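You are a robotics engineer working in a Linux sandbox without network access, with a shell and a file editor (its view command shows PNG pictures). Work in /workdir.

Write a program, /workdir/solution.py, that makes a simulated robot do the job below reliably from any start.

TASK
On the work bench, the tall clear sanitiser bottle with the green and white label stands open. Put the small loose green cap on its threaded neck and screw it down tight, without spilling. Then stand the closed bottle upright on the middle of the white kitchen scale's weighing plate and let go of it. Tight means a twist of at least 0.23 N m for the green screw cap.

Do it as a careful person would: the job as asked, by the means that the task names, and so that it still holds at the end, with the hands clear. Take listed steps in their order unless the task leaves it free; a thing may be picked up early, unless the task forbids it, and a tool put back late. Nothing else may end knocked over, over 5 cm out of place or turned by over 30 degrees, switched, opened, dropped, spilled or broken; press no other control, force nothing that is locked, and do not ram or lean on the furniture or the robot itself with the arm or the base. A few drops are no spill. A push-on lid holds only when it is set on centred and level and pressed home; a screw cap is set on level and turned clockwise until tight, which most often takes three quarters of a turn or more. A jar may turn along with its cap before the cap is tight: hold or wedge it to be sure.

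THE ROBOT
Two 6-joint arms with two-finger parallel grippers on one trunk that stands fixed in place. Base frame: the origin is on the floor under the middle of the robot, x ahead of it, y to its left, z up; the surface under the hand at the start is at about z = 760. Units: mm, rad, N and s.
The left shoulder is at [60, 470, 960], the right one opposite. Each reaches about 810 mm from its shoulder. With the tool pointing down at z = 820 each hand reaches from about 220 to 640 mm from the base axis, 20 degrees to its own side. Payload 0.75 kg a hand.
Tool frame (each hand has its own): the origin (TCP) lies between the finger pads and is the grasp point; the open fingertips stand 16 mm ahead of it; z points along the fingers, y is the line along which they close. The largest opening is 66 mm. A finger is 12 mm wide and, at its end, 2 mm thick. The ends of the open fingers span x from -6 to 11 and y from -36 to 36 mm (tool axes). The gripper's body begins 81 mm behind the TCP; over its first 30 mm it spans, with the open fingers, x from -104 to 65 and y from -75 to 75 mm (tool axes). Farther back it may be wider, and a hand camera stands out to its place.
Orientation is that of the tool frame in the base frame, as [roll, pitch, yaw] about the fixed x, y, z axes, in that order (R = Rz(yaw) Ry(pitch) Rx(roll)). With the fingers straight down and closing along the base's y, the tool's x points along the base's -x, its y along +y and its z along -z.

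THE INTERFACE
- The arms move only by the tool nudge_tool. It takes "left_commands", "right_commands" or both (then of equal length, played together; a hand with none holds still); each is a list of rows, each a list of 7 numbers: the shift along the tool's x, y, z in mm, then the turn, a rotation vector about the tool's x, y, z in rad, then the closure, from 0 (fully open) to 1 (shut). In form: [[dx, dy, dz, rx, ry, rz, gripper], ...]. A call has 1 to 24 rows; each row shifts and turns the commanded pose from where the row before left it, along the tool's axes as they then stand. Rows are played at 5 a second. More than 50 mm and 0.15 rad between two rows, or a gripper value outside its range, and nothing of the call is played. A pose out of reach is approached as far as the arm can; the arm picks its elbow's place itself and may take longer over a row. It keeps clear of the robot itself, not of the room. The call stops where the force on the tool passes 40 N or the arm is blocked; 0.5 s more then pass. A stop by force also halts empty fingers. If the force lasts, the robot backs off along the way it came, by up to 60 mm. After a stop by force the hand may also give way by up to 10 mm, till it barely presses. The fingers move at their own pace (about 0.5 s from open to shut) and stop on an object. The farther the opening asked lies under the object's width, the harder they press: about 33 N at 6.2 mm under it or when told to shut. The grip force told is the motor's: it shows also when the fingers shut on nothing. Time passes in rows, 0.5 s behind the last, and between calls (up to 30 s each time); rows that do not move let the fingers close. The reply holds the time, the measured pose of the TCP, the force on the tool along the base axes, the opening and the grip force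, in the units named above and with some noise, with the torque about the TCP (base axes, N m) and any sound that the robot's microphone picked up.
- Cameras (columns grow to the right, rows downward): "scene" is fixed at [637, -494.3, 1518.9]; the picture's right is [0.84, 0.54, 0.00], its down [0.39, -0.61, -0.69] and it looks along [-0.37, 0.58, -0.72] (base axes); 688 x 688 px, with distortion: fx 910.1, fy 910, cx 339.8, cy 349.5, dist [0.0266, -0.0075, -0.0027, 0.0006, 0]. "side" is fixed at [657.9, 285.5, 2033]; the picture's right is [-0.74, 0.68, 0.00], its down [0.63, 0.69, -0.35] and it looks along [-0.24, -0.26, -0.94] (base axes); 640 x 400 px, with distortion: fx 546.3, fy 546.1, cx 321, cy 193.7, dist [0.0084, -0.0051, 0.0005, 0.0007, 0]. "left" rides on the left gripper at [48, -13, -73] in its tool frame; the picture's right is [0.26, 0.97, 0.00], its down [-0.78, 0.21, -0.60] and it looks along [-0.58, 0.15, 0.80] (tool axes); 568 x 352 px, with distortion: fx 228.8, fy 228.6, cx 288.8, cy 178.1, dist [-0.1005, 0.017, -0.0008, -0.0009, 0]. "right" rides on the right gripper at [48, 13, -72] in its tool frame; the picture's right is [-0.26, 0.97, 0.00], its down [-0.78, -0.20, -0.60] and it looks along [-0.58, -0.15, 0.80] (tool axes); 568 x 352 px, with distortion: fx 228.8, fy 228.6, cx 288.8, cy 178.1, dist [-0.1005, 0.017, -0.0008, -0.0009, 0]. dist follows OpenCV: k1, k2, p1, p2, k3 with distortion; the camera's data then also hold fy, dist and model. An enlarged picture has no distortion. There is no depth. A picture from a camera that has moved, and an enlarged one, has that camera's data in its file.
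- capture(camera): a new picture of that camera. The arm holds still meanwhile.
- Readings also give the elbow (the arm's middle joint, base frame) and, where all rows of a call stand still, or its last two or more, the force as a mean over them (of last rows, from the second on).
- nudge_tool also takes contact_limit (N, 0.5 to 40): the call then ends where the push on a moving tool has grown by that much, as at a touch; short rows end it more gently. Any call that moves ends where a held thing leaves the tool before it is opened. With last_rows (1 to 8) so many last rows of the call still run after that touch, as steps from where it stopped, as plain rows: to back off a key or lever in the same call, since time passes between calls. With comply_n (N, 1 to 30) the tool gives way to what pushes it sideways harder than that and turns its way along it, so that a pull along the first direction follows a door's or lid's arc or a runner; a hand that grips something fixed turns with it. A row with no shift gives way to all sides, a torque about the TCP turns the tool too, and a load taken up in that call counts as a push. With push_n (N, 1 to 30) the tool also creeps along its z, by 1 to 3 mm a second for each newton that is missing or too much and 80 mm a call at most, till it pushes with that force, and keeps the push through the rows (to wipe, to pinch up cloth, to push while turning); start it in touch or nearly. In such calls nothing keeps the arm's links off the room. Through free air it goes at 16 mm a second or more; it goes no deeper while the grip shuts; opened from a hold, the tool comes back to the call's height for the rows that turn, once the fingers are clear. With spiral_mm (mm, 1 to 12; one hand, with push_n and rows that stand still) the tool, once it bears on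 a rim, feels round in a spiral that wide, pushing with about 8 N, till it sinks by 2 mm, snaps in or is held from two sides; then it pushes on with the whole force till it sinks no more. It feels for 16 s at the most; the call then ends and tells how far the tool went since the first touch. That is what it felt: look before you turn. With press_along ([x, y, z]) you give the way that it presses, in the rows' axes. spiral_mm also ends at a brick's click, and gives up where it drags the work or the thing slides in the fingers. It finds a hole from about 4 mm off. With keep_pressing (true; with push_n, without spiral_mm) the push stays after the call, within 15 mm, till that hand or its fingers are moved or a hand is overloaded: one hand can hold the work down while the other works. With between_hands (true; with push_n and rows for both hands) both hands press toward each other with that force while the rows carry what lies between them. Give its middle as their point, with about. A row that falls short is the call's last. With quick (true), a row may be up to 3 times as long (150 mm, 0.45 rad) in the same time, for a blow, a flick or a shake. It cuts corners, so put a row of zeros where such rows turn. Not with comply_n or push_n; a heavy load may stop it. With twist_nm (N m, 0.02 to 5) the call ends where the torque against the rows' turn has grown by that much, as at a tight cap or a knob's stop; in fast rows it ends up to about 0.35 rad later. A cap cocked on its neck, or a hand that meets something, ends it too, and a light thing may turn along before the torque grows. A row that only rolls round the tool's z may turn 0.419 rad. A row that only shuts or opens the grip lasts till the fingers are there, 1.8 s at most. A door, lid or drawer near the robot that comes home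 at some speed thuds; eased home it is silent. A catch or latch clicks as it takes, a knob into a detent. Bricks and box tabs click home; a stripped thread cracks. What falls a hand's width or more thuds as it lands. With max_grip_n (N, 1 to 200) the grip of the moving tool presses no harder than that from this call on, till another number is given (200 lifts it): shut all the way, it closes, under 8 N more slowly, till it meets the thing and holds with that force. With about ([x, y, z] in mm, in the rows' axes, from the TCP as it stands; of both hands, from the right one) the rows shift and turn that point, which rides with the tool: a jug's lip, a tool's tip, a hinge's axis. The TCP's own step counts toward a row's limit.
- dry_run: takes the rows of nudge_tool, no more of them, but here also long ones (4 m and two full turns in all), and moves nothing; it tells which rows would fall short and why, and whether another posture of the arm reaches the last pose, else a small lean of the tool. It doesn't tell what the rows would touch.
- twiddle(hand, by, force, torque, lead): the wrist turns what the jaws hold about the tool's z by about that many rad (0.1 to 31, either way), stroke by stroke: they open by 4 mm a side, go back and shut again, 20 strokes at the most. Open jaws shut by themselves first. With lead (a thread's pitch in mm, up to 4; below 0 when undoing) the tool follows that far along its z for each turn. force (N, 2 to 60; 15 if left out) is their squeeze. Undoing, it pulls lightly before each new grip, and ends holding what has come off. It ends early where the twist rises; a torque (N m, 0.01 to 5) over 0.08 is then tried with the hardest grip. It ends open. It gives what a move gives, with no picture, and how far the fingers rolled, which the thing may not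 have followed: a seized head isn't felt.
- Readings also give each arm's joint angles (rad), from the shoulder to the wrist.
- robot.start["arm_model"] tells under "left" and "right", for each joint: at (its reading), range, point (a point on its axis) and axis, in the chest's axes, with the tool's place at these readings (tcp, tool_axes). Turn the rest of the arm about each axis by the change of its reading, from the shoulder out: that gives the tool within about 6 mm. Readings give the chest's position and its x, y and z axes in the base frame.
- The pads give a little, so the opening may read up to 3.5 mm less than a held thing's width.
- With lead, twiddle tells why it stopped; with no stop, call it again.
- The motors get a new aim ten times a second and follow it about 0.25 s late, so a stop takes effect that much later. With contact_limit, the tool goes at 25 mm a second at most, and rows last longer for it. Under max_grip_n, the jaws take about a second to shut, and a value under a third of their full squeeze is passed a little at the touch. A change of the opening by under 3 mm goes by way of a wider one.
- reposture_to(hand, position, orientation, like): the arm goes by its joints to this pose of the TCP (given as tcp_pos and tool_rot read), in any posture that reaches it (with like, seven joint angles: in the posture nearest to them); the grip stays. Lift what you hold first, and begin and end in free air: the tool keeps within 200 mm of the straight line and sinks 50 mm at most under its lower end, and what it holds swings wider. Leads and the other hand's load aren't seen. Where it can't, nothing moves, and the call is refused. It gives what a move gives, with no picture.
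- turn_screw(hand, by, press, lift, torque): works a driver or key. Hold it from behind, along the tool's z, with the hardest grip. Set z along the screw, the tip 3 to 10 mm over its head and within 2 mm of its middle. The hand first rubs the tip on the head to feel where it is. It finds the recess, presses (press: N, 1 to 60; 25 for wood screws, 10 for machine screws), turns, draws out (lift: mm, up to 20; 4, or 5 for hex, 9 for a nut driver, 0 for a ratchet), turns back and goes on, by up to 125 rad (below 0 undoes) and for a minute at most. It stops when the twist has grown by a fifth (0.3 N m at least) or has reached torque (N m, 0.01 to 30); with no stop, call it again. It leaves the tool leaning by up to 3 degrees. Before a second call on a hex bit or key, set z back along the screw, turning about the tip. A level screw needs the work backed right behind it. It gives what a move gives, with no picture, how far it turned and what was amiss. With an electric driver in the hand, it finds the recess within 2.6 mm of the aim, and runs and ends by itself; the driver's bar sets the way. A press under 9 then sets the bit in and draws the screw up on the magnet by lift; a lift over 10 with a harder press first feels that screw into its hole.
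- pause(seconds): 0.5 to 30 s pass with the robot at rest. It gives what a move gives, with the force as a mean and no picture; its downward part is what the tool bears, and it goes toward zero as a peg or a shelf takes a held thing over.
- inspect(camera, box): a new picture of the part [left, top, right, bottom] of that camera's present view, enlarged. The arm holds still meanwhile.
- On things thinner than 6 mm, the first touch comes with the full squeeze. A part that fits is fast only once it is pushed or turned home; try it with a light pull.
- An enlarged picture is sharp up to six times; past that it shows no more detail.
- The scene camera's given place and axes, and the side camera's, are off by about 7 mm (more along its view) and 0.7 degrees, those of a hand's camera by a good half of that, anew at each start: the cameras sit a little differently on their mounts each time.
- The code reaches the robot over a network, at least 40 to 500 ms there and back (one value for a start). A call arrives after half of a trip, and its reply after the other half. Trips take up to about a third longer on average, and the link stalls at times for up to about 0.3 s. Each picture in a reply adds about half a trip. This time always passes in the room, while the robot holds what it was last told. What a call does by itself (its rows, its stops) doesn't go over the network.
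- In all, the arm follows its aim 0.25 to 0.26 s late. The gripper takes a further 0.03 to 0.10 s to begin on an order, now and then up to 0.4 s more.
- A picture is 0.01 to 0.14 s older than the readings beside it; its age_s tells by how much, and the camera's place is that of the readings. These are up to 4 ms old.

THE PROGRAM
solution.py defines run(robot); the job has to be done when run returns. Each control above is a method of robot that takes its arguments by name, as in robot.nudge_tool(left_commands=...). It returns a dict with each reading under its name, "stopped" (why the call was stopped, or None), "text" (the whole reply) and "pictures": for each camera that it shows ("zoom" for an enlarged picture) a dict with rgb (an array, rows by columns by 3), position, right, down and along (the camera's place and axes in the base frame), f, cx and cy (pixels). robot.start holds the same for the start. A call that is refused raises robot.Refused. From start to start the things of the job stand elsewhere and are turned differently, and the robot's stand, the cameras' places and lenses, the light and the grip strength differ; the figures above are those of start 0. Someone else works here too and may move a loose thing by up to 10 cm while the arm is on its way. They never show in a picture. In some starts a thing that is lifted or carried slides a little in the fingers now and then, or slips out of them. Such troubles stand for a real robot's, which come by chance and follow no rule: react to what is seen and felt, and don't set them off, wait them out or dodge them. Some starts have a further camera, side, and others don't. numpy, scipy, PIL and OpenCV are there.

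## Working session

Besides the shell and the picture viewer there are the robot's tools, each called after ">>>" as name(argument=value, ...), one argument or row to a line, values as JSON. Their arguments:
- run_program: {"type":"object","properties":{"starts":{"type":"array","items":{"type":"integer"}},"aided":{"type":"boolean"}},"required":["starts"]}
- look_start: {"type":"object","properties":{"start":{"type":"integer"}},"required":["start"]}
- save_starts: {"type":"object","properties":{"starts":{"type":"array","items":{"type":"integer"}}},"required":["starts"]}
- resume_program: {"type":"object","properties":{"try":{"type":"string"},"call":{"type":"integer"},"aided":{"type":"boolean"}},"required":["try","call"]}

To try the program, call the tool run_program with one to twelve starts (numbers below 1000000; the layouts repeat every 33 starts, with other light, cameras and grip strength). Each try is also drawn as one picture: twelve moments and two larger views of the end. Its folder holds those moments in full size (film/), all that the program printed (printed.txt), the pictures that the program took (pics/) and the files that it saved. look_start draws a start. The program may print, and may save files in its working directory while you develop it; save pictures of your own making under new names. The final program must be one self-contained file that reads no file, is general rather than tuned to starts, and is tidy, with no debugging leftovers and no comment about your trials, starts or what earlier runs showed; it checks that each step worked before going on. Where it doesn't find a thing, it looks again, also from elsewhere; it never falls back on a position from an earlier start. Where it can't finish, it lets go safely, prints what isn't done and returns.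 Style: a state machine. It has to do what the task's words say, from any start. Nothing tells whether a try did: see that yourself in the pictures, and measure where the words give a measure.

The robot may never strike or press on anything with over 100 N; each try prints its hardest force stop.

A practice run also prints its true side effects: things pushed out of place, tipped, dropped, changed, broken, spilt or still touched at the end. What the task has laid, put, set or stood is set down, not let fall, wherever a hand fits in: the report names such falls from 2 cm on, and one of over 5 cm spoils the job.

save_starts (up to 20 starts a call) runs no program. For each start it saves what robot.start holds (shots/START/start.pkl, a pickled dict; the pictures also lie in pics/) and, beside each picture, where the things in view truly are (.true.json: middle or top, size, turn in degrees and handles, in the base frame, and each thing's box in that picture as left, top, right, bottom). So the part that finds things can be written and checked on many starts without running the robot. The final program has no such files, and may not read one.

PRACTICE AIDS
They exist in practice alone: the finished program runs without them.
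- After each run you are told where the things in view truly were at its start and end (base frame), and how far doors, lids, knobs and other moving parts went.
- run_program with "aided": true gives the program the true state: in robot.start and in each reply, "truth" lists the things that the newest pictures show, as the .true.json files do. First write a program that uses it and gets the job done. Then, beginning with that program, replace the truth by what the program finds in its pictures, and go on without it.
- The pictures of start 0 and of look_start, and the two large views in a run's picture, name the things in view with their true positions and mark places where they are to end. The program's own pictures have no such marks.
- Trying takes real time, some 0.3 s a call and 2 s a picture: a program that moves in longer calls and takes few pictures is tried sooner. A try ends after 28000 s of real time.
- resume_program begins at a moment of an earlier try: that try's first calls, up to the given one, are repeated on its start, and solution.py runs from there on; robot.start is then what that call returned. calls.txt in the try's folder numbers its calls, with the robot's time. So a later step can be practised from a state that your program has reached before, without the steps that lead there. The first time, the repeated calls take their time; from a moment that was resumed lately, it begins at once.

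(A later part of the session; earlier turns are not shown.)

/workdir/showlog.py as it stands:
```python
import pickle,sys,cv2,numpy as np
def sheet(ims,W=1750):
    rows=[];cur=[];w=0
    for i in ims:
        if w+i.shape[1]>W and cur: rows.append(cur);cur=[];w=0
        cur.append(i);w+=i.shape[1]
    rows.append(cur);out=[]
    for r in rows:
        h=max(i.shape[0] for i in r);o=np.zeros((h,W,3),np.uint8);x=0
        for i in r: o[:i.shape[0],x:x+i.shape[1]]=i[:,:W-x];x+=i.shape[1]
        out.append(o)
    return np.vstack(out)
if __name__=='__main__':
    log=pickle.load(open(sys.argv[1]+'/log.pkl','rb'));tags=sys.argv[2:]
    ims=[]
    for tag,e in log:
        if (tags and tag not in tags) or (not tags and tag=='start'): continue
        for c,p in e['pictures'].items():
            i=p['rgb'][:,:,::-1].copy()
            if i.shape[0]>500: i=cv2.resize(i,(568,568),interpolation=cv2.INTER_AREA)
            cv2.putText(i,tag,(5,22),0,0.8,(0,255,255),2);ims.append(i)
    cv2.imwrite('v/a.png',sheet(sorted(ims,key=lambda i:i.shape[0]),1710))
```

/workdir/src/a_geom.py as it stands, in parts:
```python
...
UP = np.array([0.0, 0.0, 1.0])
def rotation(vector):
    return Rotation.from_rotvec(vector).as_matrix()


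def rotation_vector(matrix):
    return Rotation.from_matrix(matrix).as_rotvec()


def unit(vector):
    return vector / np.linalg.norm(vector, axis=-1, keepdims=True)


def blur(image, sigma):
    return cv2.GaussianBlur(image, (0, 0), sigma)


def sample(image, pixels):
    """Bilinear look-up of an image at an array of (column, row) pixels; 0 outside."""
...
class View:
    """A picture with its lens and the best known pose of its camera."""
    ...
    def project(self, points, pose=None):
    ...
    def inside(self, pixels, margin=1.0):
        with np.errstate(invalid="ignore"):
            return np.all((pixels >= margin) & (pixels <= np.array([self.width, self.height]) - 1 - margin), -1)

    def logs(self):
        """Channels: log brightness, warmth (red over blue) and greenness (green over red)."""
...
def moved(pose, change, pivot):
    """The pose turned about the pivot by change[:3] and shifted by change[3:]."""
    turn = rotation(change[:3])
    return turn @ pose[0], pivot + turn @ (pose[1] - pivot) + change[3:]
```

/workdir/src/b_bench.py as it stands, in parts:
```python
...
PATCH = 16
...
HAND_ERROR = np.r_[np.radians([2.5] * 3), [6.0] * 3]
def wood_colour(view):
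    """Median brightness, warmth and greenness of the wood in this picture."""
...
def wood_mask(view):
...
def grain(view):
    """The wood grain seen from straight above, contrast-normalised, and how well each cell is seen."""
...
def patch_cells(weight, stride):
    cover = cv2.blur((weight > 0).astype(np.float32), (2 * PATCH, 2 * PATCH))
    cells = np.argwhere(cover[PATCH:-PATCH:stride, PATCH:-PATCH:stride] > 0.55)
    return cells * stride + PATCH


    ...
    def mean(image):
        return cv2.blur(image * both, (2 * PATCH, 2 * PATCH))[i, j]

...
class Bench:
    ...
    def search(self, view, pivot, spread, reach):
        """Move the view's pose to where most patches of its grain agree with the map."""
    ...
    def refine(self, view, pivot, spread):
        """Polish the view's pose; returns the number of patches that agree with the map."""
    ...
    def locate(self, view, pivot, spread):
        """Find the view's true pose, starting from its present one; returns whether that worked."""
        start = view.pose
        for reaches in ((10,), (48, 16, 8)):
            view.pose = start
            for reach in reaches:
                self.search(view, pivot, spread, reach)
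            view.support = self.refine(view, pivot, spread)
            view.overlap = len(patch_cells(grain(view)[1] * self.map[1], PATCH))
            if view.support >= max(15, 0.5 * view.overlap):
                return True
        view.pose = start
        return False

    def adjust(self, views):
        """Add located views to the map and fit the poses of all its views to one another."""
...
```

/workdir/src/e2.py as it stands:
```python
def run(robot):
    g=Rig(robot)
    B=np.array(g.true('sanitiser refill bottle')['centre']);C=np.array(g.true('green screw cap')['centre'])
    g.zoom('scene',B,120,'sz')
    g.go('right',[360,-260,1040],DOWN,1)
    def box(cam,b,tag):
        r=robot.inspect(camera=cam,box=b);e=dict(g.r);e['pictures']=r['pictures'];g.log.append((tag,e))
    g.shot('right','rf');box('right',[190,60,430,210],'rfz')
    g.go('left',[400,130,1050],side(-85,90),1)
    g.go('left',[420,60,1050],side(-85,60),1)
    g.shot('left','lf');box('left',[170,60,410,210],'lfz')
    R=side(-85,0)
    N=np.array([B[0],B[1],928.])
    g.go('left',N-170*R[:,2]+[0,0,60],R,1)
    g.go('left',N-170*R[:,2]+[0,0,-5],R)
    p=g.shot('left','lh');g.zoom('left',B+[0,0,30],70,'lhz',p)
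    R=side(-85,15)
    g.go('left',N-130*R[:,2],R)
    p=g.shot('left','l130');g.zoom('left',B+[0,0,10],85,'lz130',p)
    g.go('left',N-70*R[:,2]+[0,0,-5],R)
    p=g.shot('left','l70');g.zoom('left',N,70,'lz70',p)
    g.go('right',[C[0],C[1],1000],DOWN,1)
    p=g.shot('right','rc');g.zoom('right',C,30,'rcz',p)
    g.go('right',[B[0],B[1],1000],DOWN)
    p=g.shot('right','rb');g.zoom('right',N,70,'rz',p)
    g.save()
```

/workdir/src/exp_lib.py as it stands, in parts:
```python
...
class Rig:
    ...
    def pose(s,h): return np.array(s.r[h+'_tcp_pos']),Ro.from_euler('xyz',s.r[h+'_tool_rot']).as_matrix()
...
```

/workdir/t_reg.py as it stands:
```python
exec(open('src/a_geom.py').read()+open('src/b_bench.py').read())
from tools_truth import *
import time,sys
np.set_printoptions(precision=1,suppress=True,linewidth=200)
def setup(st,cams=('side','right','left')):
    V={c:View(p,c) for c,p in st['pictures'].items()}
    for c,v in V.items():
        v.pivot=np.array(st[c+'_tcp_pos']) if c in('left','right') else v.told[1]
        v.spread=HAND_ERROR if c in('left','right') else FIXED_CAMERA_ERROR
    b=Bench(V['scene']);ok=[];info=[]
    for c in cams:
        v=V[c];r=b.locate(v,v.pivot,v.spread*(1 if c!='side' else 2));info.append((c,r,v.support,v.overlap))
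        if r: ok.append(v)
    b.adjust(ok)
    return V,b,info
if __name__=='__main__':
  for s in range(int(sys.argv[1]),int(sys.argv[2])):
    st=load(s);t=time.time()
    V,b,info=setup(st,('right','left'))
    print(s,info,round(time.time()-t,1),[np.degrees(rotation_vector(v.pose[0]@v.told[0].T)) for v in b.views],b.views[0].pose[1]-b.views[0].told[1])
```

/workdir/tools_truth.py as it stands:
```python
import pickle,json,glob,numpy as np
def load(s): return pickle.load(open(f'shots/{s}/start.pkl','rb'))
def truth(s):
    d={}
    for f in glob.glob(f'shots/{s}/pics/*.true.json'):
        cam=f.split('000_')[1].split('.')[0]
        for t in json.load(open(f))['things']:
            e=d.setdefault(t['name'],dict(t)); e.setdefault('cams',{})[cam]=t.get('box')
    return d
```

```bash
cd /workdir; python3 - <<'E'
import re
s=open('src/b_bench.py').read()
s=s.replace('''        for reaches in ((10,), (48, 16, 8)):
            view.pose = start
            for reach in reaches:
                self.search(view, pivot, spread, reach)
            view.support = self.refine(view, pivot, spread)
            view.overlap = len(patch_cells(grain(view)[1] * self.map[1], PATCH))
            if view.support >= max(15, 0.5 * view.overlap):
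                return True
''','''        for reaches, share in (((12, 6), 0.8), ((48, 16, 8), 0.5)):
            view.pose = start
            for reach in reaches:
                self.search(view, pivot, spread, reach)
            view.support = self.refine(view, pivot, spread)
            view.overlap = len(patch_cells(grain(view)[1] * self.map[1], PATCH))
            if view.support >= max(15, share * view.overlap):
                return True
''')
open('src/b_bench.py','w').write(s)
E
cat > t_cal.py <<'E'
from t_reg import *
import glob
out={}
for d in sorted(glob.glob('runs/005_*')):
    log=pickle.load(open(d+'/log.pkl','rb'));st=log[0][1]
    V,b,info=setup(st);views=dict(V);last={};line=[]
    for tag,e in log[1:]:
        (c,p),=e['pictures'].items()
        cam={'s':'scene','l':'left','r':'right'}[tag[0]]
        v=View(p,cam);v.reading=e
        if c=='zoom': v.pose=(last.get(cam) or V[cam]).pose
        else:
            v.pivot=np.array(e[cam+'_tcp_pos']);v.spread=HAND_ERROR
            ok=b.locate(v,v.pivot,v.spread);last[cam]=v;line.append((tag,ok,v.support,v.overlap))
            if ok and tag in('l130','rc','lf'): b.adjust([v])
        views[tag]=v
    # relocate with the final map
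    for tag,e in log[1:]:
        v=views[tag];cam=v.camera
        if 'zoom' in e['pictures']: v.pose=(last.get(cam) or V[cam]).pose
        else:
            if v not in b.views: b.locate(v,v.pivot,v.spread)
            last[cam]=v
    print(d,info,line)
    for tag,v in views.items():
        if 'z' not in tag and v.camera in('left','right'):
            T=v.pose[0]@v.told[0].T;print('    ',tag,np.degrees(rotation_vector(T)),v.pose[1]+T@(v.pivot-v.told[1])-v.pivot,end='')
    print()
    out[d]=({k:(dict(rgb=v.rgb,f=v.focal[0],fy=v.focal[1],cx=v.centre[0],cy=v.centre[1],dist=v.dist,right=v.told[0][:,0],down=v.told[0][:,1],along=v.told[0][:,2],position=v.told[1]),v.camera,v.pose) for k,v in views.items()},{t['name']:t for t in st['truth']})
pickle.dump(out,open('cal005.pkl','wb'))
E
export OMP_NUM_THREADS=1; time python3 t_cal.py
```

```text
runs/005_start11 [('side', True, 319, 483), ('right', True, 274, 298), ('left', True, 291, 314)] [('rf', True, 334, 352), ('lf', True, 397, 422), ('lh', True, 210, 275), ('l130', True, 278, 346), ('l70', True, 280, 337), ('rc', True, 336, 363), ('rb', True, 374, 398)]
     right [ 1.4 -2.2 -1.6] [-2.9  3.7  4.2]     left [-2.9  0.8 -1.1] [-0.9 -8.1  4. ]     rf [ 1.1 -2.3 -1.6] [-2.4  3.2  3.9]     lf [-2.9 -0.5 -0.1] [2.8 1.4 6.7]     lh [ 0.8 -1.2  3.2] [11.1  6.4 -4.4]     l130 [ 0.1 -0.8  2.8] [10.9  7.7 -1.1]     l70 [ 0.2 -0.7  2.8] [11.1  7.4 -1.8]     rc [ 1.3 -2.2 -1.6] [-3.1  3.3  4.2]     rb [ 1.9 -1.7 -1.6] [-4.8  5.5  4.9]
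runs/005_start14 [('side', True, 196, 256), ('right', True, 91, 113), ('left', True, 244, 262)] [('rf', True, 271, 304), ('lf', True, 425, 453), ('lh', True, 236, 286), ('l130', True, 308, 387), ('l70', True, 337, 451), ('rc', True, 344, 391), ('rb', True, 430, 469)]
     right [ 1.   4.7 -3.8] [ 1.4 -5.5  6.4]     left [-1.2  0.6 -0.3] [-3.   6.   0.7]     rf [ 2.4  4.4 -4.3] [ 1.3 -2.4  5.9]     lf [-1.3  0.3 -0.1] [-3.6 -1.   4.1]     lh [-0.  -0.8  1.5] [1.1 2.4 3.2]     l130 [-0.4 -0.5  1.2] [0.6 2.  4.5]     l70 [-0.4 -0.4  1.1] [0.6 1.5 4.8]     rc [ 1.9  4.6 -3.9] [ 2.  -4.9  5.8]     rb [ 0.5  4.7 -3.3] [ 2.8 -7.8  6. ]
runs/005_start17 [('side', True, 474, 526), ('right', True, 367, 398), ('left', True, 296, 313)] [('rf', True, 308, 332), ('lf', True, 420, 442), ('lh', True, 258, 297), ('l130', True, 317, 350), ('l70', True, 288, 335), ('rc', True, 307, 330), ('rb', True, 351, 370)]
     right [-1.2 -1.8  2.9] [-0.9  3.2 -1.5]     left [-1.4 -1.6 -0.7] [-1.5 -7.5 10.1]     rf [-1.5 -1.6  3.3] [-1.7  2.2 -1.3]     lf [-0.5 -1.9 -0.1] [1.  0.8 9.4]     lh [ 1.7 -0.6 -0.5] [-4.2  5.8 -5.1]     l130 [ 1.5 -1.1  0. ] [-2.5  7.5 -1.8]     l70 [ 1.5 -1.1  0. ] [-2.5  7.3 -1.3]     rc [-1.6 -1.6  3.2] [-1.7  2.8 -0.8]     rb [-1.2 -1.7  3.1] [-1.1  3.5 -0.4]
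runs/005_start2 [('side', True, 401, 434), ('right', True, 276, 298), ('left', True, 305, 330)] [('rf', True, 322, 343), ('lf', True, 455, 466), ('lh', True, 349, 387), ('l130', True, 410, 451), ('l70', True, 367, 404), ('rc', True, 314, 337), ('rb', True, 395, 419)]
     right [ 0.3 -0.5  0.9] [ 4.7  2.4 -3.1]     left [-4.  -2.7  0.7] [-9.2 -9.5  4.2]     rf [ 0.3 -0.5  0.9] [ 4.9  2.2 -3.1]     lf [-3.  -2.4  2.2] [-4.4 -6.4 11.1]     lh [4.7 1.2 1.5] [-10.2   6.9 -12.1]     l130 [3.7 0.5 3.2] [-5.1  9.7 -7.5]     l70 [3.9 0.6 2.9] [-6.   9.4 -8.8]     rc [ 0.2 -0.5  0.9] [ 5.6  2.9 -2.9]     rb [ 0.5 -0.3  0.9] [ 5.   4.5 -2.2]
runs/005_start21 [('side', True, 235, 250), ('right', True, 86, 96), ('left', True, 283, 295)] [('rf', True, 321, 340), ('lf', True, 392, 415), ('lh', True, 232, 268), ('l130', True, 317, 363), ('l70', True, 314, 375), ('rc', True, 310, 334), ('rb', True, 416, 444)]
     right [1.9 3.3 0.9] [-5.1 -2.4 -1.9]     left [-2.2  3.3 -0.3] [-7.7  2.9  3.2]     rf [2.4 3.1 0.6] [-5.3 -0.5 -1.7]     lf [-2.8  1.9  0.2] [-0.1 -0.1  8.6]     lh [-1.6 -0.   4. ] [17.4 11.2 10. ]     l130 [-2.4  0.8  3.1] [14.3  8.7 12.7]     l70 [-2.2  1.   3. ] [15.   9.5 12.6]     rc [2.1 3.1 0.8] [-5.1 -3.1 -1.2]     rb [1.  3.6 0.9] [-2.9 -6.2 -0.8]
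runs/005_start25 [('side', True, 397, 418), ('right', True, 259, 282), ('left', True, 229, 256)] [('rf', True, 312, 334), ('lf', True, 441, 475), ('lh', True, 295, 332), ('l130', True, 365, 400), ('l70', True, 326, 376), ('rc', True, 325, 350), ('rb', True, 357, 375)]
     right [ 2.2 -0.1 -2.1] [2.3 5.  6.7]     left [ 0.9 -2.2  0.5] [ 2.9  0.4 -0.7]     rf [ 2.2 -0.4 -2.2] [2.7 5.  6.4]     lf [ 1.6 -1.7  0.7] [-0.4 -3.5 -2. ]     lh [ 1.8  0.6 -1.8] [-11.   -5.9  -4.6]     l130 [ 2.2 -0.2 -1. ] [-8.5 -4.4 -6.2]     l70 [ 2.1 -0.3 -1. ] [-8.8 -5.2 -6.4]     rc [ 2.2 -0.3 -2.2] [3.3 4.7 6.7]     rb [ 2.   0.2 -1.7] [2.7 5.8 6.8]
runs/005_start36 [('side', True, 393, 418), ('right', True, 335, 352), ('left', True, 289, 310)] [('rf', True, 313, 331), ('lf', True, 352, 372), ('lh', True, 243, 269), ('l130', True, 311, 359), ('l70', True, 294, 332), ('rc', True, 353, 370), ('rb', True, 392, 414)]
     right [ 3.2  1.8 -2.2] [-5.2 -0.4  8. ]     left [-1.1  0.9  3.1] [ 1.2 -4.   2.8]     rf [ 3.8  0.5 -3.2] [-2.7  0.3  7.1]     lf [-1.9  2.5  3. ] [1.8 2.4 4.6]     lh [-0.1  3.2  2.2] [10.4  7.4 -2.1]     l130 [-0.6  3.4  2.7] [ 9.5  7.6 -0.2]     l70 [-0.5  3.5  2.7] [10.4  7.9 -0.9]     rc [ 3.8  0.7 -2.4] [-1.5 -1.4  7.5]     rb [ 3.5  1.5 -2.5] [-2.6 -0.9  8.5]
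runs/005_start4 [('side', True, 265, 424), ('right', True, 352, 377), ('left', True, 207, 213)] [('rf', True, 321, 341), ('lf', True, 372, 383), ('lh', True, 249, 296), ('l130', True, 343, 382), ('l70', True, 307, 352), ('rc', True, 312, 331), ('rb', True, 386, 408)]
     right [ 2.9 -0.5  3.3] [ 2.5  3.2 -1.2]     left [ 3.1 -0.   2.4] [-2.   7.6  5. ]     rf [ 2.7 -1.2  3.1] [ 4.1  2.3 -1.9]     lf [2.8 2.  1.2] [ 0.1 -2.9  3.1]     lh [-1.1  2.3 -2.5] [-4.5  0.2 12.6]     l130 [-0.4  2.4 -2.2] [-5.5 -2.7 10. ]     l70 [-0.4  2.2 -2.2] [-5.2 -2.9 10.3]     rc [ 2.7 -1.   3.5] [ 4.1  1.  -2.1]     rb [ 2.9 -0.5  3.3] [ 3.2  2.4 -1.2]
real	1m2.658s
user	1m6.855s
sys	0m1.343s
```

```bash
cd /workdir; cat > t_prof.py <<'E'
from t_reg import *
from showlog import sheet
cal=pickle.load(open('cal005.pkl','rb'))
def views(d):
    o={}
    for k,(p,c,pose) in cal[d][0].items():
        v=View(p,c);v.pose=pose;o[k]=v
    return o
if __name__=='__main__':
  ims=[]
  for d in list(cal)[:8]:
    V=views(d);B=np.array(cal[d][1]['sanitiser refill bottle']['centre'])
    v=V['lhz'];n=unit((v.pose[1]-B)*[1,1,0]);t=np.cross(UP,n)
    a,z=np.meshgrid(np.arange(-50,50,.25),np.arange(190,0,-.25))
    P=B*[1,1,0]+a[...,None]*t+(z[...,None]+760)*UP
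    im=sample(v.rgb,v.project(P))[:,:,::-1].copy()
    for zz in range(10,190,10): cv2.line(im,(0,(190-zz)*4),(15,(190-zz)*4),(0,255,255));cv2.putText(im,str(zz),(17,(190-zz)*4+4),0,.4,(0,255,255))
    ims.append(im)
  cv2.imwrite('v/a.png',sheet(ims,1600))
E
python3 t_prof.py
```

```text
(no output)
```

View /workdir/v/a.png

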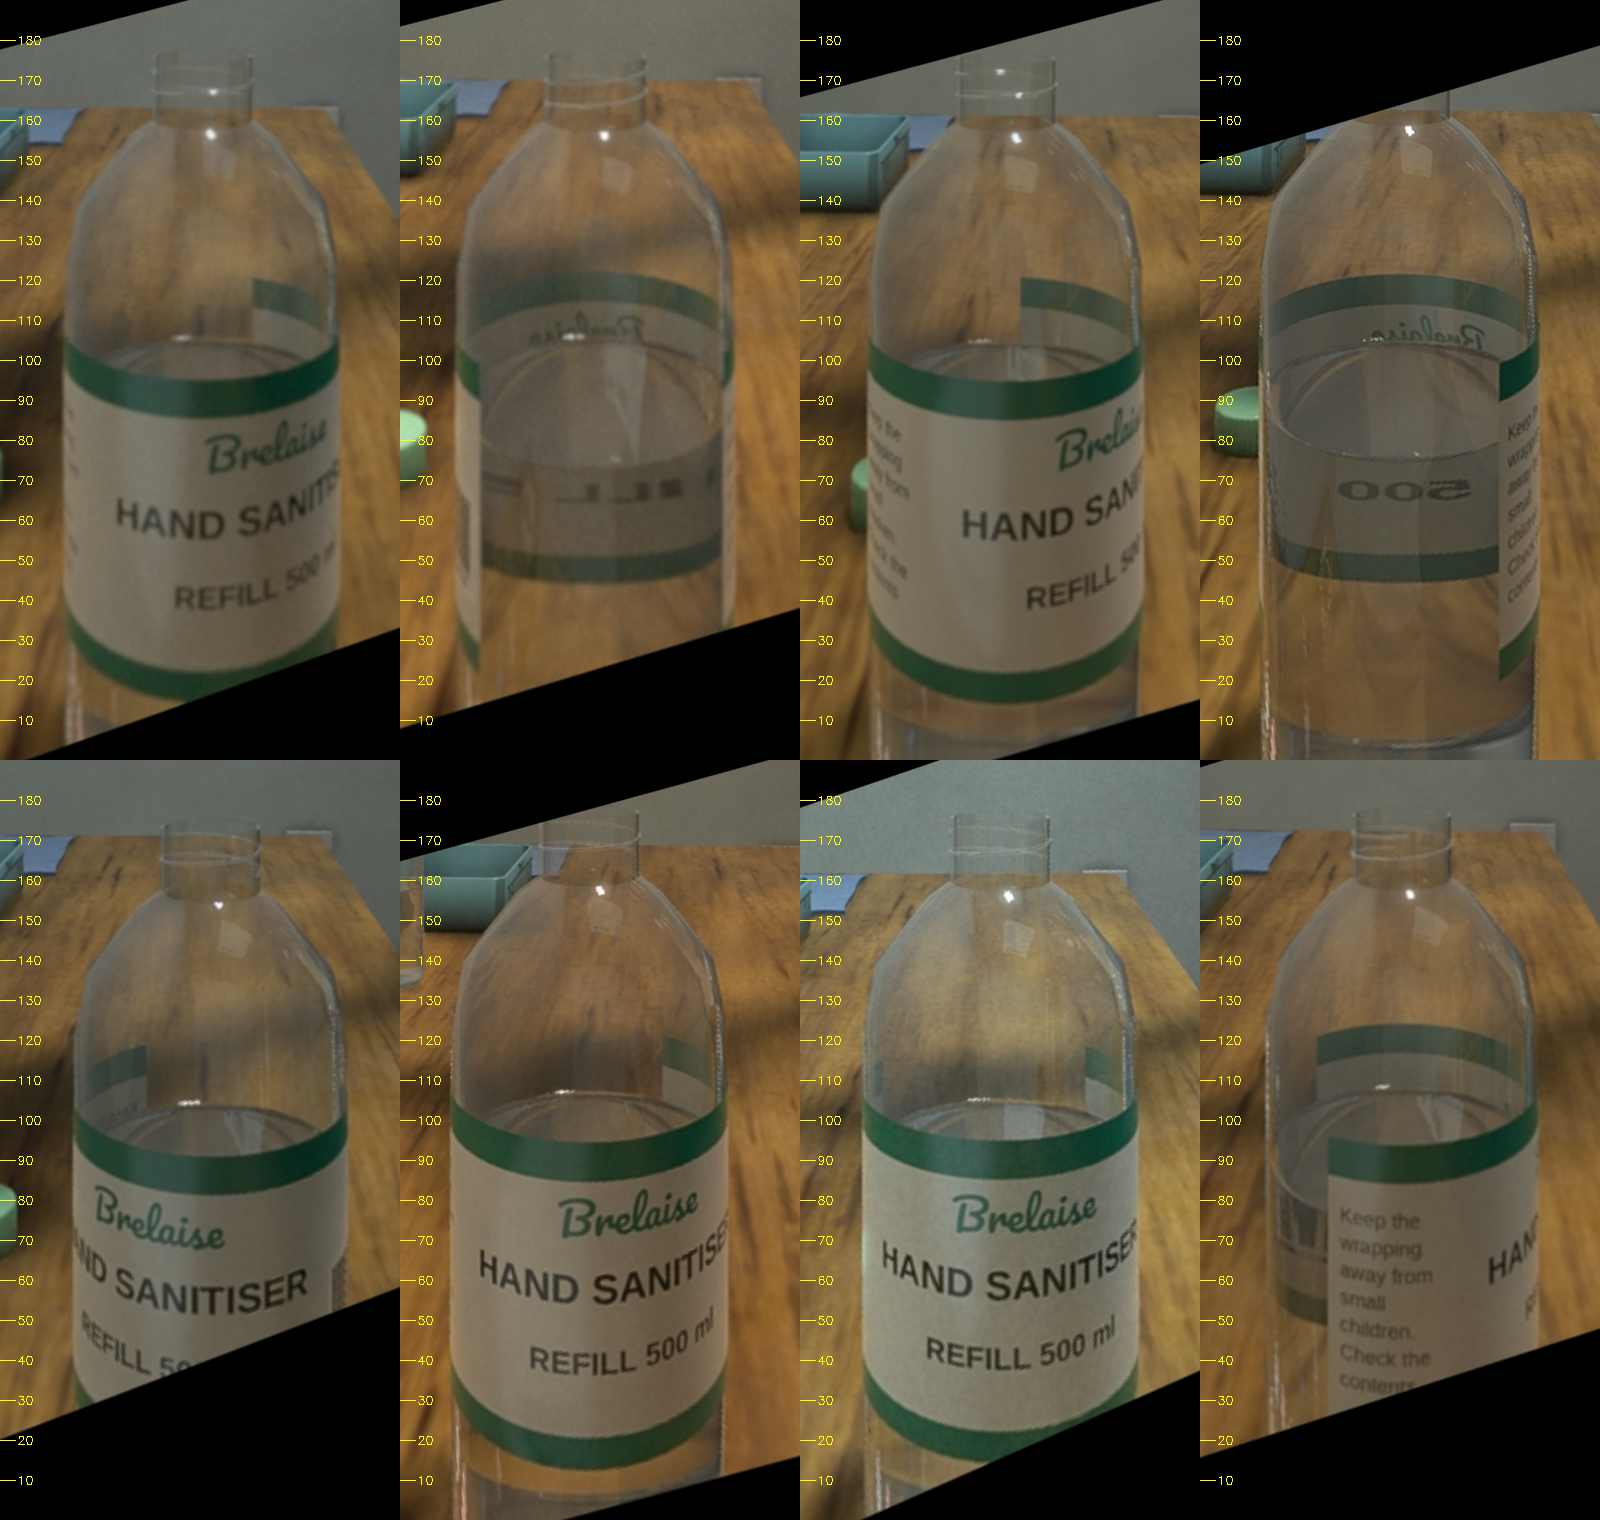

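```bash
cd /workdir; cat > src/c_things.py <<'E'


# ---------------------------------------------------------------- finding things by their outlines

BOTTLE_PROFILE = [(30.0, 0.0), (33.3, 4.0), (33.3, 120.0), (30.5, 138.0), (22.0, 150.0), (12.3, 160.0)]
BOTTLE_RADIUS = 33.6
NECK_RADIUS, NECK_FOOT, NECK_TOP = 12.3, 160.0, 176.0
LABEL_BANDS = [(37.0, 44.0), (100.0, 108.5)]
CAP_RADIUS, CAP_HEIGHT = 15.0, 16.0
SCALE_HALF, SCALE_CORNER, SCALE_HEIGHT = np.array([85.0, 110.0]), 20.0, 18.0
SCALE_BUTTON = np.array([-55.0, 86.0, SCALE_HEIGHT + 2])
SCALE_PLATE = np.array([0.0, -18.0, SCALE_HEIGHT])

LESS_WARM = np.array([0.0, -1 / 0.12, 0.0])
GREENER = np.array([0.0, 0.0, 1 / 0.2])
CAP_GREEN = np.array([0.0, -1 / 1.2, 1 / 0.45])
WHITER = np.array([1 / 1.5, -1 / 0.6, 0.0])


def ring(radius, z, count=72):
    angles = np.linspace(0, 2 * np.pi, count, endpoint=False)
    return np.c_[radius * np.cos(angles), radius * np.sin(angles), np.full(count, z)]


def placed(points, pose):
    return points @ pose[0].T + pose[1]


def standing(place, yaw=0.0):
    return rotation(yaw * UP), np.array(place, float)


def curve_normals(view, points, ahead):
    """Image normals of a curve, on the right of its run from points to ahead."""
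    run = view.project(ahead) - view.project(points)
    return unit(np.c_[run[:, 1], -run[:, 0]] + 1e-9)


def silhouette(view, solid, pose, spacing):
    """Points on the outline of a convex solid, in its own frame, and their outward image normals."""
    local = (placed(solid, pose) - view.pose[1]) @ view.pose[0]
    if local[:, 2].min() < 8:
        return np.zeros((0, 3)), np.zeros((0, 2))
    hull = cv2.convexHull((1000 * local[:, :2] / local[:, 2:]).astype(np.float32), returnPoints=False)[:, 0]
    hull = np.r_[hull, hull[0]]
    flat = local[hull, :2] / local[hull, 2:] * local[:, 2].mean()
    length = np.r_[0, np.cumsum(np.linalg.norm(np.diff(flat, axis=0), axis=1))]
    at = np.arange(0.3, length[-1] - 0.3, spacing)
    points, behind, ahead = (np.column_stack([np.interp(at + d, length, c) for c in solid[hull].T])
                             for d in (0, -0.3, 0.3))
    return points, curve_normals(view, placed(behind, pose), placed(ahead, pose))


BODY_SOLID = np.vstack([ring(r, z) for r, z in BOTTLE_PROFILE])
NECK_SOLID = np.vstack([ring(NECK_RADIUS, NECK_FOOT), ring(NECK_RADIUS, NECK_TOP)])
CAP_SOLID = np.vstack([ring(CAP_RADIUS, 0.0), ring(CAP_RADIUS, CAP_HEIGHT - 1), ring(CAP_RADIUS - 1, CAP_HEIGHT)])
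SCALE_SOLID = np.vstack([corner + np.c_[np.sign(corner[:, :2] + 1e-6) * (SCALE_HALF - SCALE_CORNER), np.zeros(72)]
                         for corner in (ring(SCALE_CORNER, 6.0), ring(SCALE_CORNER, SCALE_HEIGHT - 1.5))])


def bottle_edges(view, pose):
    """Edges to expect: points in the thing's frame, image normals, and the colour step inward across them."""
    edges = [(*silhouette(view, BODY_SOLID, pose, 4.0), LESS_WARM),
             (*silhouette(view, NECK_SOLID, pose, 3.0), LESS_WARM)]
    eye = (view.pose[1] - pose[1]) @ pose[0]
    for number, band in enumerate(LABEL_BANDS):
        for z, outward in zip(band, (-1, 1)):
            points = ring(BOTTLE_RADIUS, z, 48)
            facing = np.sum(unit(points * [1, 1, 0]) * unit(eye - points), 1)
            points = points[(facing > 0.12) | ((facing < -0.15) & (number == 1))]
            here = placed(points, pose)
            normals = curve_normals(view, here, placed(points @ rotation(0.01 * UP).T, pose))
            away = view.project(here + outward * pose[0][:, 2]) - view.project(here)
            edges.append((points, normals * np.sign(np.sum(normals * away, 1))[:, None], GREENER))
    return edges


def cap_edges(view, pose):
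    return [(*silhouette(view, CAP_SOLID, pose, 1.5), CAP_GREEN)]


def scale_edges(view, pose):
    return [(*silhouette(view, SCALE_SOLID, pose, 6.0), WHITER)]


def pixels_per_mm(view, point):
    return view.focal[0] / max((point - view.pose[1]) @ view.pose[0][:, 2], 30.0)


def edge_image(view, colour, sigma):
    sigma = 2 ** (round(2 * np.log2(max(sigma, 0.7))) / 2)
    key = (tuple(colour), sigma)
    if key not in view.cache:
        view.cache[key] = blur(view.logs() @ colour.astype(np.float32), sigma)
    return view.cache[key]


def edge_scores(views, model, pose, shifts, width):
    """For each shift of the thing, the share of its expected edges that the views show."""
    total, count = np.zeros(len(shifts)), np.zeros(len(shifts))
    for view in views:
        step = max(1.0, width * pixels_per_mm(view, pose[1] + 60 * UP))
        for points, normals, colour in model(view, pose):
            if len(points):
                image = edge_image(view, colour, 0.6 * step)
                pixels = view.project(placed(points, pose) + shifts[:, None])
                jump = sample(image, pixels - step * normals) - sample(image, pixels + step * normals)
                seen = view.inside(pixels, step + 1)
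                total += np.sum(np.clip(jump, -0.5, 1.0) * seen, 1)
                count += np.sum(0.3 + 0.7 * seen, 1)
    return total / (count + 1e-6)


def square(half, step):
    line = np.arange(-half, half + 1e-6, step)
    return np.array([(x, y, 0.0) for x in line for y in line])


def fit_edges(views, model, pose, spread, reaches=(4.0, 2.0, 1.2)):
    """Fit the thing's pose to the nearest edges; returns it with the share of edges that were found."""
    start, change, share = pose, np.zeros(6), 0.0
    for reach in reaches:
        marks = []
        for view in views:
            for points, normals, colour in model(view, pose):
                if not len(points):
                    continue
                density = pixels_per_mm(view, placed(points, pose).mean(0))
                step = max(1.0, 0.35 * density)
                span = max(reach * density, 1.5)
                offsets = np.linspace(-span, span, 33)
                pixels = view.project(placed(points, pose))
                line = pixels[:, None] + offsets[:, None] * normals[:, None]
                image = edge_image(view, colour, 0.7 * step)
                jump = sample(image, line - step * normals[:, None]) - sample(image, line + step * normals[:, None])
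                best = np.argmax(jump * (1 - 0.25 * (offsets / span) ** 2), 1)
                strength = jump[np.arange(len(best)), best]
                seen = view.inside(pixels, span + step + 1)
                found = seen & (best > 0) & (best < len(offsets) - 1) & (strength > 0.35)
                aims = pixels + offsets[best, None] * normals
                weights = np.minimum(strength, 1.5) / np.hypot(0.5, 0.3 * density)
                marks.append((view, points[found], normals[found], aims[found], weights[found], seen.sum()))
        if sum(len(mark[1]) for mark in marks) < 8:
            return pose, 0.0

        def misfit(trial):
            trial_pose = moved(start, trial * spread, start[1])
            gaps = [weights * np.sum((view.project(placed(points, trial_pose)) - aims) * normals, 1)
                    for view, points, normals, aims, weights, _ in marks]
            return np.nan_to_num(np.concatenate([*gaps, trial]), nan=9.0)

        fit = least_squares(misfit, change, loss="cauchy", f_scale=max(1.0, 0.7 * reach), max_nfev=20)
        change = fit.x
        pose = moved(start, change * spread, start[1])
        share = np.sum(np.abs(fit.fun[:-6]) < 2.0) / max(sum(mark[5] for mark in marks), 40)
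    return pose, share


ON_BENCH = np.r_[0.0, 0.0, 0.0, 10.0, 10.0, 0.0]


def find_near(views, model, place, half, spread=ON_BENCH):
    """Best fit of an upright round thing within half a square's side of a place."""
    tiles = square(60.0 * np.ceil(max(half - 30, 0) / 60), 60.0)
    shifts = square(min(half, 30.0), 3.0)
    peaks = []
    for tile in tiles:
        scores = edge_scores(views, model, standing(place + tile), shifts, 2.5)
        peaks.append((scores.max(), place + tile + shifts[scores.argmax()]))
    best = max(peaks, key=lambda peak: peak[0])[1]
    pose, _ = fit_edges(views, model, standing(best), spread)
    return pose[1], edge_scores(views, model, pose, np.zeros((1, 3)), 1.2)[0]


def find_scale(views):
    """Pose of the scale, with its display end toward its own +y, and how well its outline shows."""
    cells = GRID[::4, ::4] + SCALE_HEIGHT * UP
    evidence = np.zeros(cells.shape[:2], np.float32)
    for view in views:
        light, warmth, green = np.moveaxis(blur(view.logs(), 1.0) - wood_colour(view), -1, 0)
        white = (warmth < -0.55) & (light > -0.1) & (np.abs(green - 0.27) < 0.15)
        evidence += sample(white.astype(np.float32) - wood_mask(view), view.project(cells))
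    around = square(160.0, 4 * CELL)[:, :2]
    best = (-np.inf,)
    for yaw in np.radians(np.arange(-90, 90, 4)):
        beyond = np.max(np.abs(around @ rotation(yaw * UP)[:2, :2]) - SCALE_HALF, 1)
        kernel = np.select([beyond < 0, beyond < 15], [1.0, -1.0]).astype(np.float32)
        scores = cv2.filter2D(evidence, -1, kernel.reshape(65, 65), borderType=cv2.BORDER_CONSTANT)
        best = max(best, (scores.max(), yaw, scores.argmax()))
    pose = standing(cells.reshape(-1, 3)[best[2]] - SCALE_HEIGHT * UP, best[1])
    pose, share = fit_edges(views, scale_edges, pose, np.r_[0, 0, 0.1, 10, 10, 0], (10.0, 5.0, 2.5))
    darkness = []
    for side in (1, -1):
        spot = placed(SCALE_BUTTON * [side, side, 1], pose)
        contrast = 0.0
        for view in views:
            inner, outer = (view.project(spot + ring(radius, 0.0, 16)) for radius in (6.5, 16.0))
            if view.inside(outer).all():
                light = view.logs()[..., 0]
                contrast += max(np.percentile(sample(light, outer), 30) - np.median(sample(light, inner)), 0.0)
        darkness.append(contrast)
    if darkness[1] > darkness[0]:
        pose = (pose[0] @ rotation(np.pi * UP), pose[1])
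    return pose, share, abs(darkness[0] - darkness[1])
E
cat > t_fit.py <<'E'
from t_prof import *
exec(open('src/c_things.py').read())
def overlay(v,model,pose,sc=1):
    im=cv2.resize(v.rgb[:,:,::-1],None,fx=sc,fy=sc,interpolation=cv2.INTER_CUBIC)
    for pts,n,c in model(v,pose):
        for u,m in zip(v.project(placed(pts,pose)),n):
            if np.isfinite(u).all() and np.abs(u).max()<3000:
                u=(u+.5)*sc-.5;cv2.line(im,tuple(np.rint(u*8).astype(int)),tuple(np.rint((u+3*m)*8).astype(int)),(255,0,255),1,cv2.LINE_AA,3)
    return im
if __name__=='__main__':
  ims=[]
  for d in cal:
    V=views(d);T=cal[d][1];B=np.array(T['sanitiser refill bottle']['centre'])*[1,1,0]+760*UP
    t=time.time();p,s=find_near([V['scene']],bottle_edges,np.array([420,-40,760.]),200);t=time.time()-t
    c,sc=find_near([V['scene'],V['right']],cap_edges,np.array([420,-140,760.]),200)
    S,sh,dk=find_scale([V['scene'],V['left'],V['right']])
    print(d,'B',(p-B)[:2],round(s,2),round(t,1),'C',(c-T['green screw cap']['centre'])[:2],round(sc,2),'S',placed(SCALE_PLATE,S)-T['kitchen scale pan']['top'],round(sh,2),round(dk,2))
    P,_=find_near([V[k] for k in('sz','lz130','lz70','rz')],bottle_edges,p,6)
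    print('    ',end='')
    for k in('sz','lhz','l130','lz130','l70','lz70','rb','rz'):
        q,s=find_near([V[k]],bottle_edges,p,6);print(k,(q-P)[:2],round(s,2),end=' | ')
    print()
    if d[-2:] in('14','11'):
        ims+=[overlay(V[k],bottle_edges,standing(P)) for k in('lz130','lz70','rz')]+[overlay(V['rcz'],cap_edges,standing(c)),overlay(V['lf'],scale_edges,S),cv2.resize(overlay(V['sz'],bottle_edges,standing(P))[130:556],None,fx=.825,fy=.825)]
  cv2.imwrite('v/a.png',sheet(ims,1710))
E
export OMP_NUM_THREADS=1; python3 t_fit.py
```

```text
runs/005_start11 B [-1.1 -3.1] 0.62 0.5 C [ 1.1 -1.9] 0.9 S [ 0.6 -2.2  0. ] 0.75 1.97
    sz [-0.1 -0.3] 0.65 | lhz [ 0.2 -1.2] 0.52 | l130 [ 1.6 -0.1] 0.57 | lz130 [0.3 0.3] 0.61 | l70 [0.3 0.2] 0.48 | lz70 [ 1.2 -3. ] 0.3 | rb [3.5 1.2] 0.42 | rz [3.5 1.2] 0.41 | 
runs/005_start14 B [1.2 2.6] 0.67 0.5 C [2.5 1.5] 0.89 S [1.9 4.7 0. ] 0.64 0.79
    sz [ 0.1 -0.2] 0.69 | lhz [ 1.6 -4.5] 0.28 | l130 [ 0.1 -1.5] 0.45 | lz130 [-0.7 -1.1] 0.43 | l70 [-0.4 -3.3] 0.33 | lz70 [-0.5 -4.4] 0.42 | rb [ 3.4 -0.6] 0.38 | rz [ 2.9 -0.2] 0.34 | 
runs/005_start17 B [-1.5 -1. ] 0.56 0.5 C [-1.2 -1. ] 0.9 S [ 1.6 -0.9  0. ] 0.67 2.39
    sz [-0.3  0.5] 0.58 | lhz [-0.3 -1.8] 0.57 | l130 [ 0.7 -0.4] 0.6 | lz130 [-0.1  0.1] 0.69 | l70 [-0.1 -0.1] 0.51 | lz70 [-0.5 -0.4] 0.34 | rb [2.1 1.5] 0.38 | rz [2.1 1.2] 0.41 | 
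runs/005_start2 B [ 0.4 -0.3] 0.41 0.5 C [ 1.1 -0.6] 0.92 S [2.1 1.8 0. ] 0.63 1.73
    sz [1.2 1.3] 0.38 | lhz [ 0.1 -4.5] 0.36 | l130 [ 0.5 -0.8] 0.32 | lz130 [0.8 2.6] 0.34 | l70 [ 0.2 -2.2] 0.31 | lz70 [ 0.3 -2.2] 0.38 | rb [4.8 1.2] 0.33 | rz [4.9 0.9] 0.37 | 
runs/005_start21 B [-1.9  1.6] 0.4 0.5 C [-2.8  2.7] 0.94 S [0.4 3.1 0. ] 0.47 0.0
    sz [ 0.3 -0.4] 0.44 | lhz [-0.2  0.6] 0.53 | l130 [ 0.2 -0.4] 0.59 | lz130 [-0.2  0.2] 0.66 | l70 [ 0.1 -0.2] 0.51 | lz70 [-0.1  1.5] 0.32 | rb [1.  0.3] 0.39 | rz [1.1 0.4] 0.4 | 
runs/005_start25 B [ 2.  -0.9] 0.51 0.5 C [ 4.6 -2. ] 0.88 S [3.9 0.7 0. ] 0.73 2.01
    sz [0.  0.3] 0.52 | lhz [ 0.3 -3. ] 0.52 | l130 [ 0.8 -1.1] 0.59 | lz130 [-0.1 -0.4] 0.62 | l70 [ 0.  -0.7] 0.41 | lz70 [-0.4 -2.8] 0.28 | rb [3.4 0.9] 0.41 | rz [3.5 0.9] 0.39 | 
runs/005_start36 B [ 0.1 -2. ] 0.5 0.6 C [ 1.5 -1.2] 0.89 S [0.7 0.9 0. ] 0.46 1.61
    sz [ 0.2 -0.1] 0.52 | lhz [-0.6 -0.9] 0.52 | l130 [ 0.1 -0.3] 0.62 | lz130 [-0.9  0.2] 0.59 | l70 [-0.6  0.2] 0.46 | lz70 [-0.4 -2.8] 0.26 | rb [3.7 0.1] 0.3 | rz [2.6 0. ] 0.28 | 
runs/005_start4 B [-0.2 -5.3] 0.63 0.6 C [ 0.8 -3.6] 0.94 S [ 0.6 -3.7  0. ] 0.46 3.09
    sz [-0.7 -1.7] 0.64 | lhz [-0.8 -1.6] 0.45 | l130 [-0.  -0.3] 0.53 | lz130 [-0.7  0.3] 0.52 | l70 [-0.3  0. ] 0.39 | lz70 [-0.4 -0.5] 0.38 | rb [3.2 0.9] 0.32 | rz [2.9 1.4] 0.33 | 
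```

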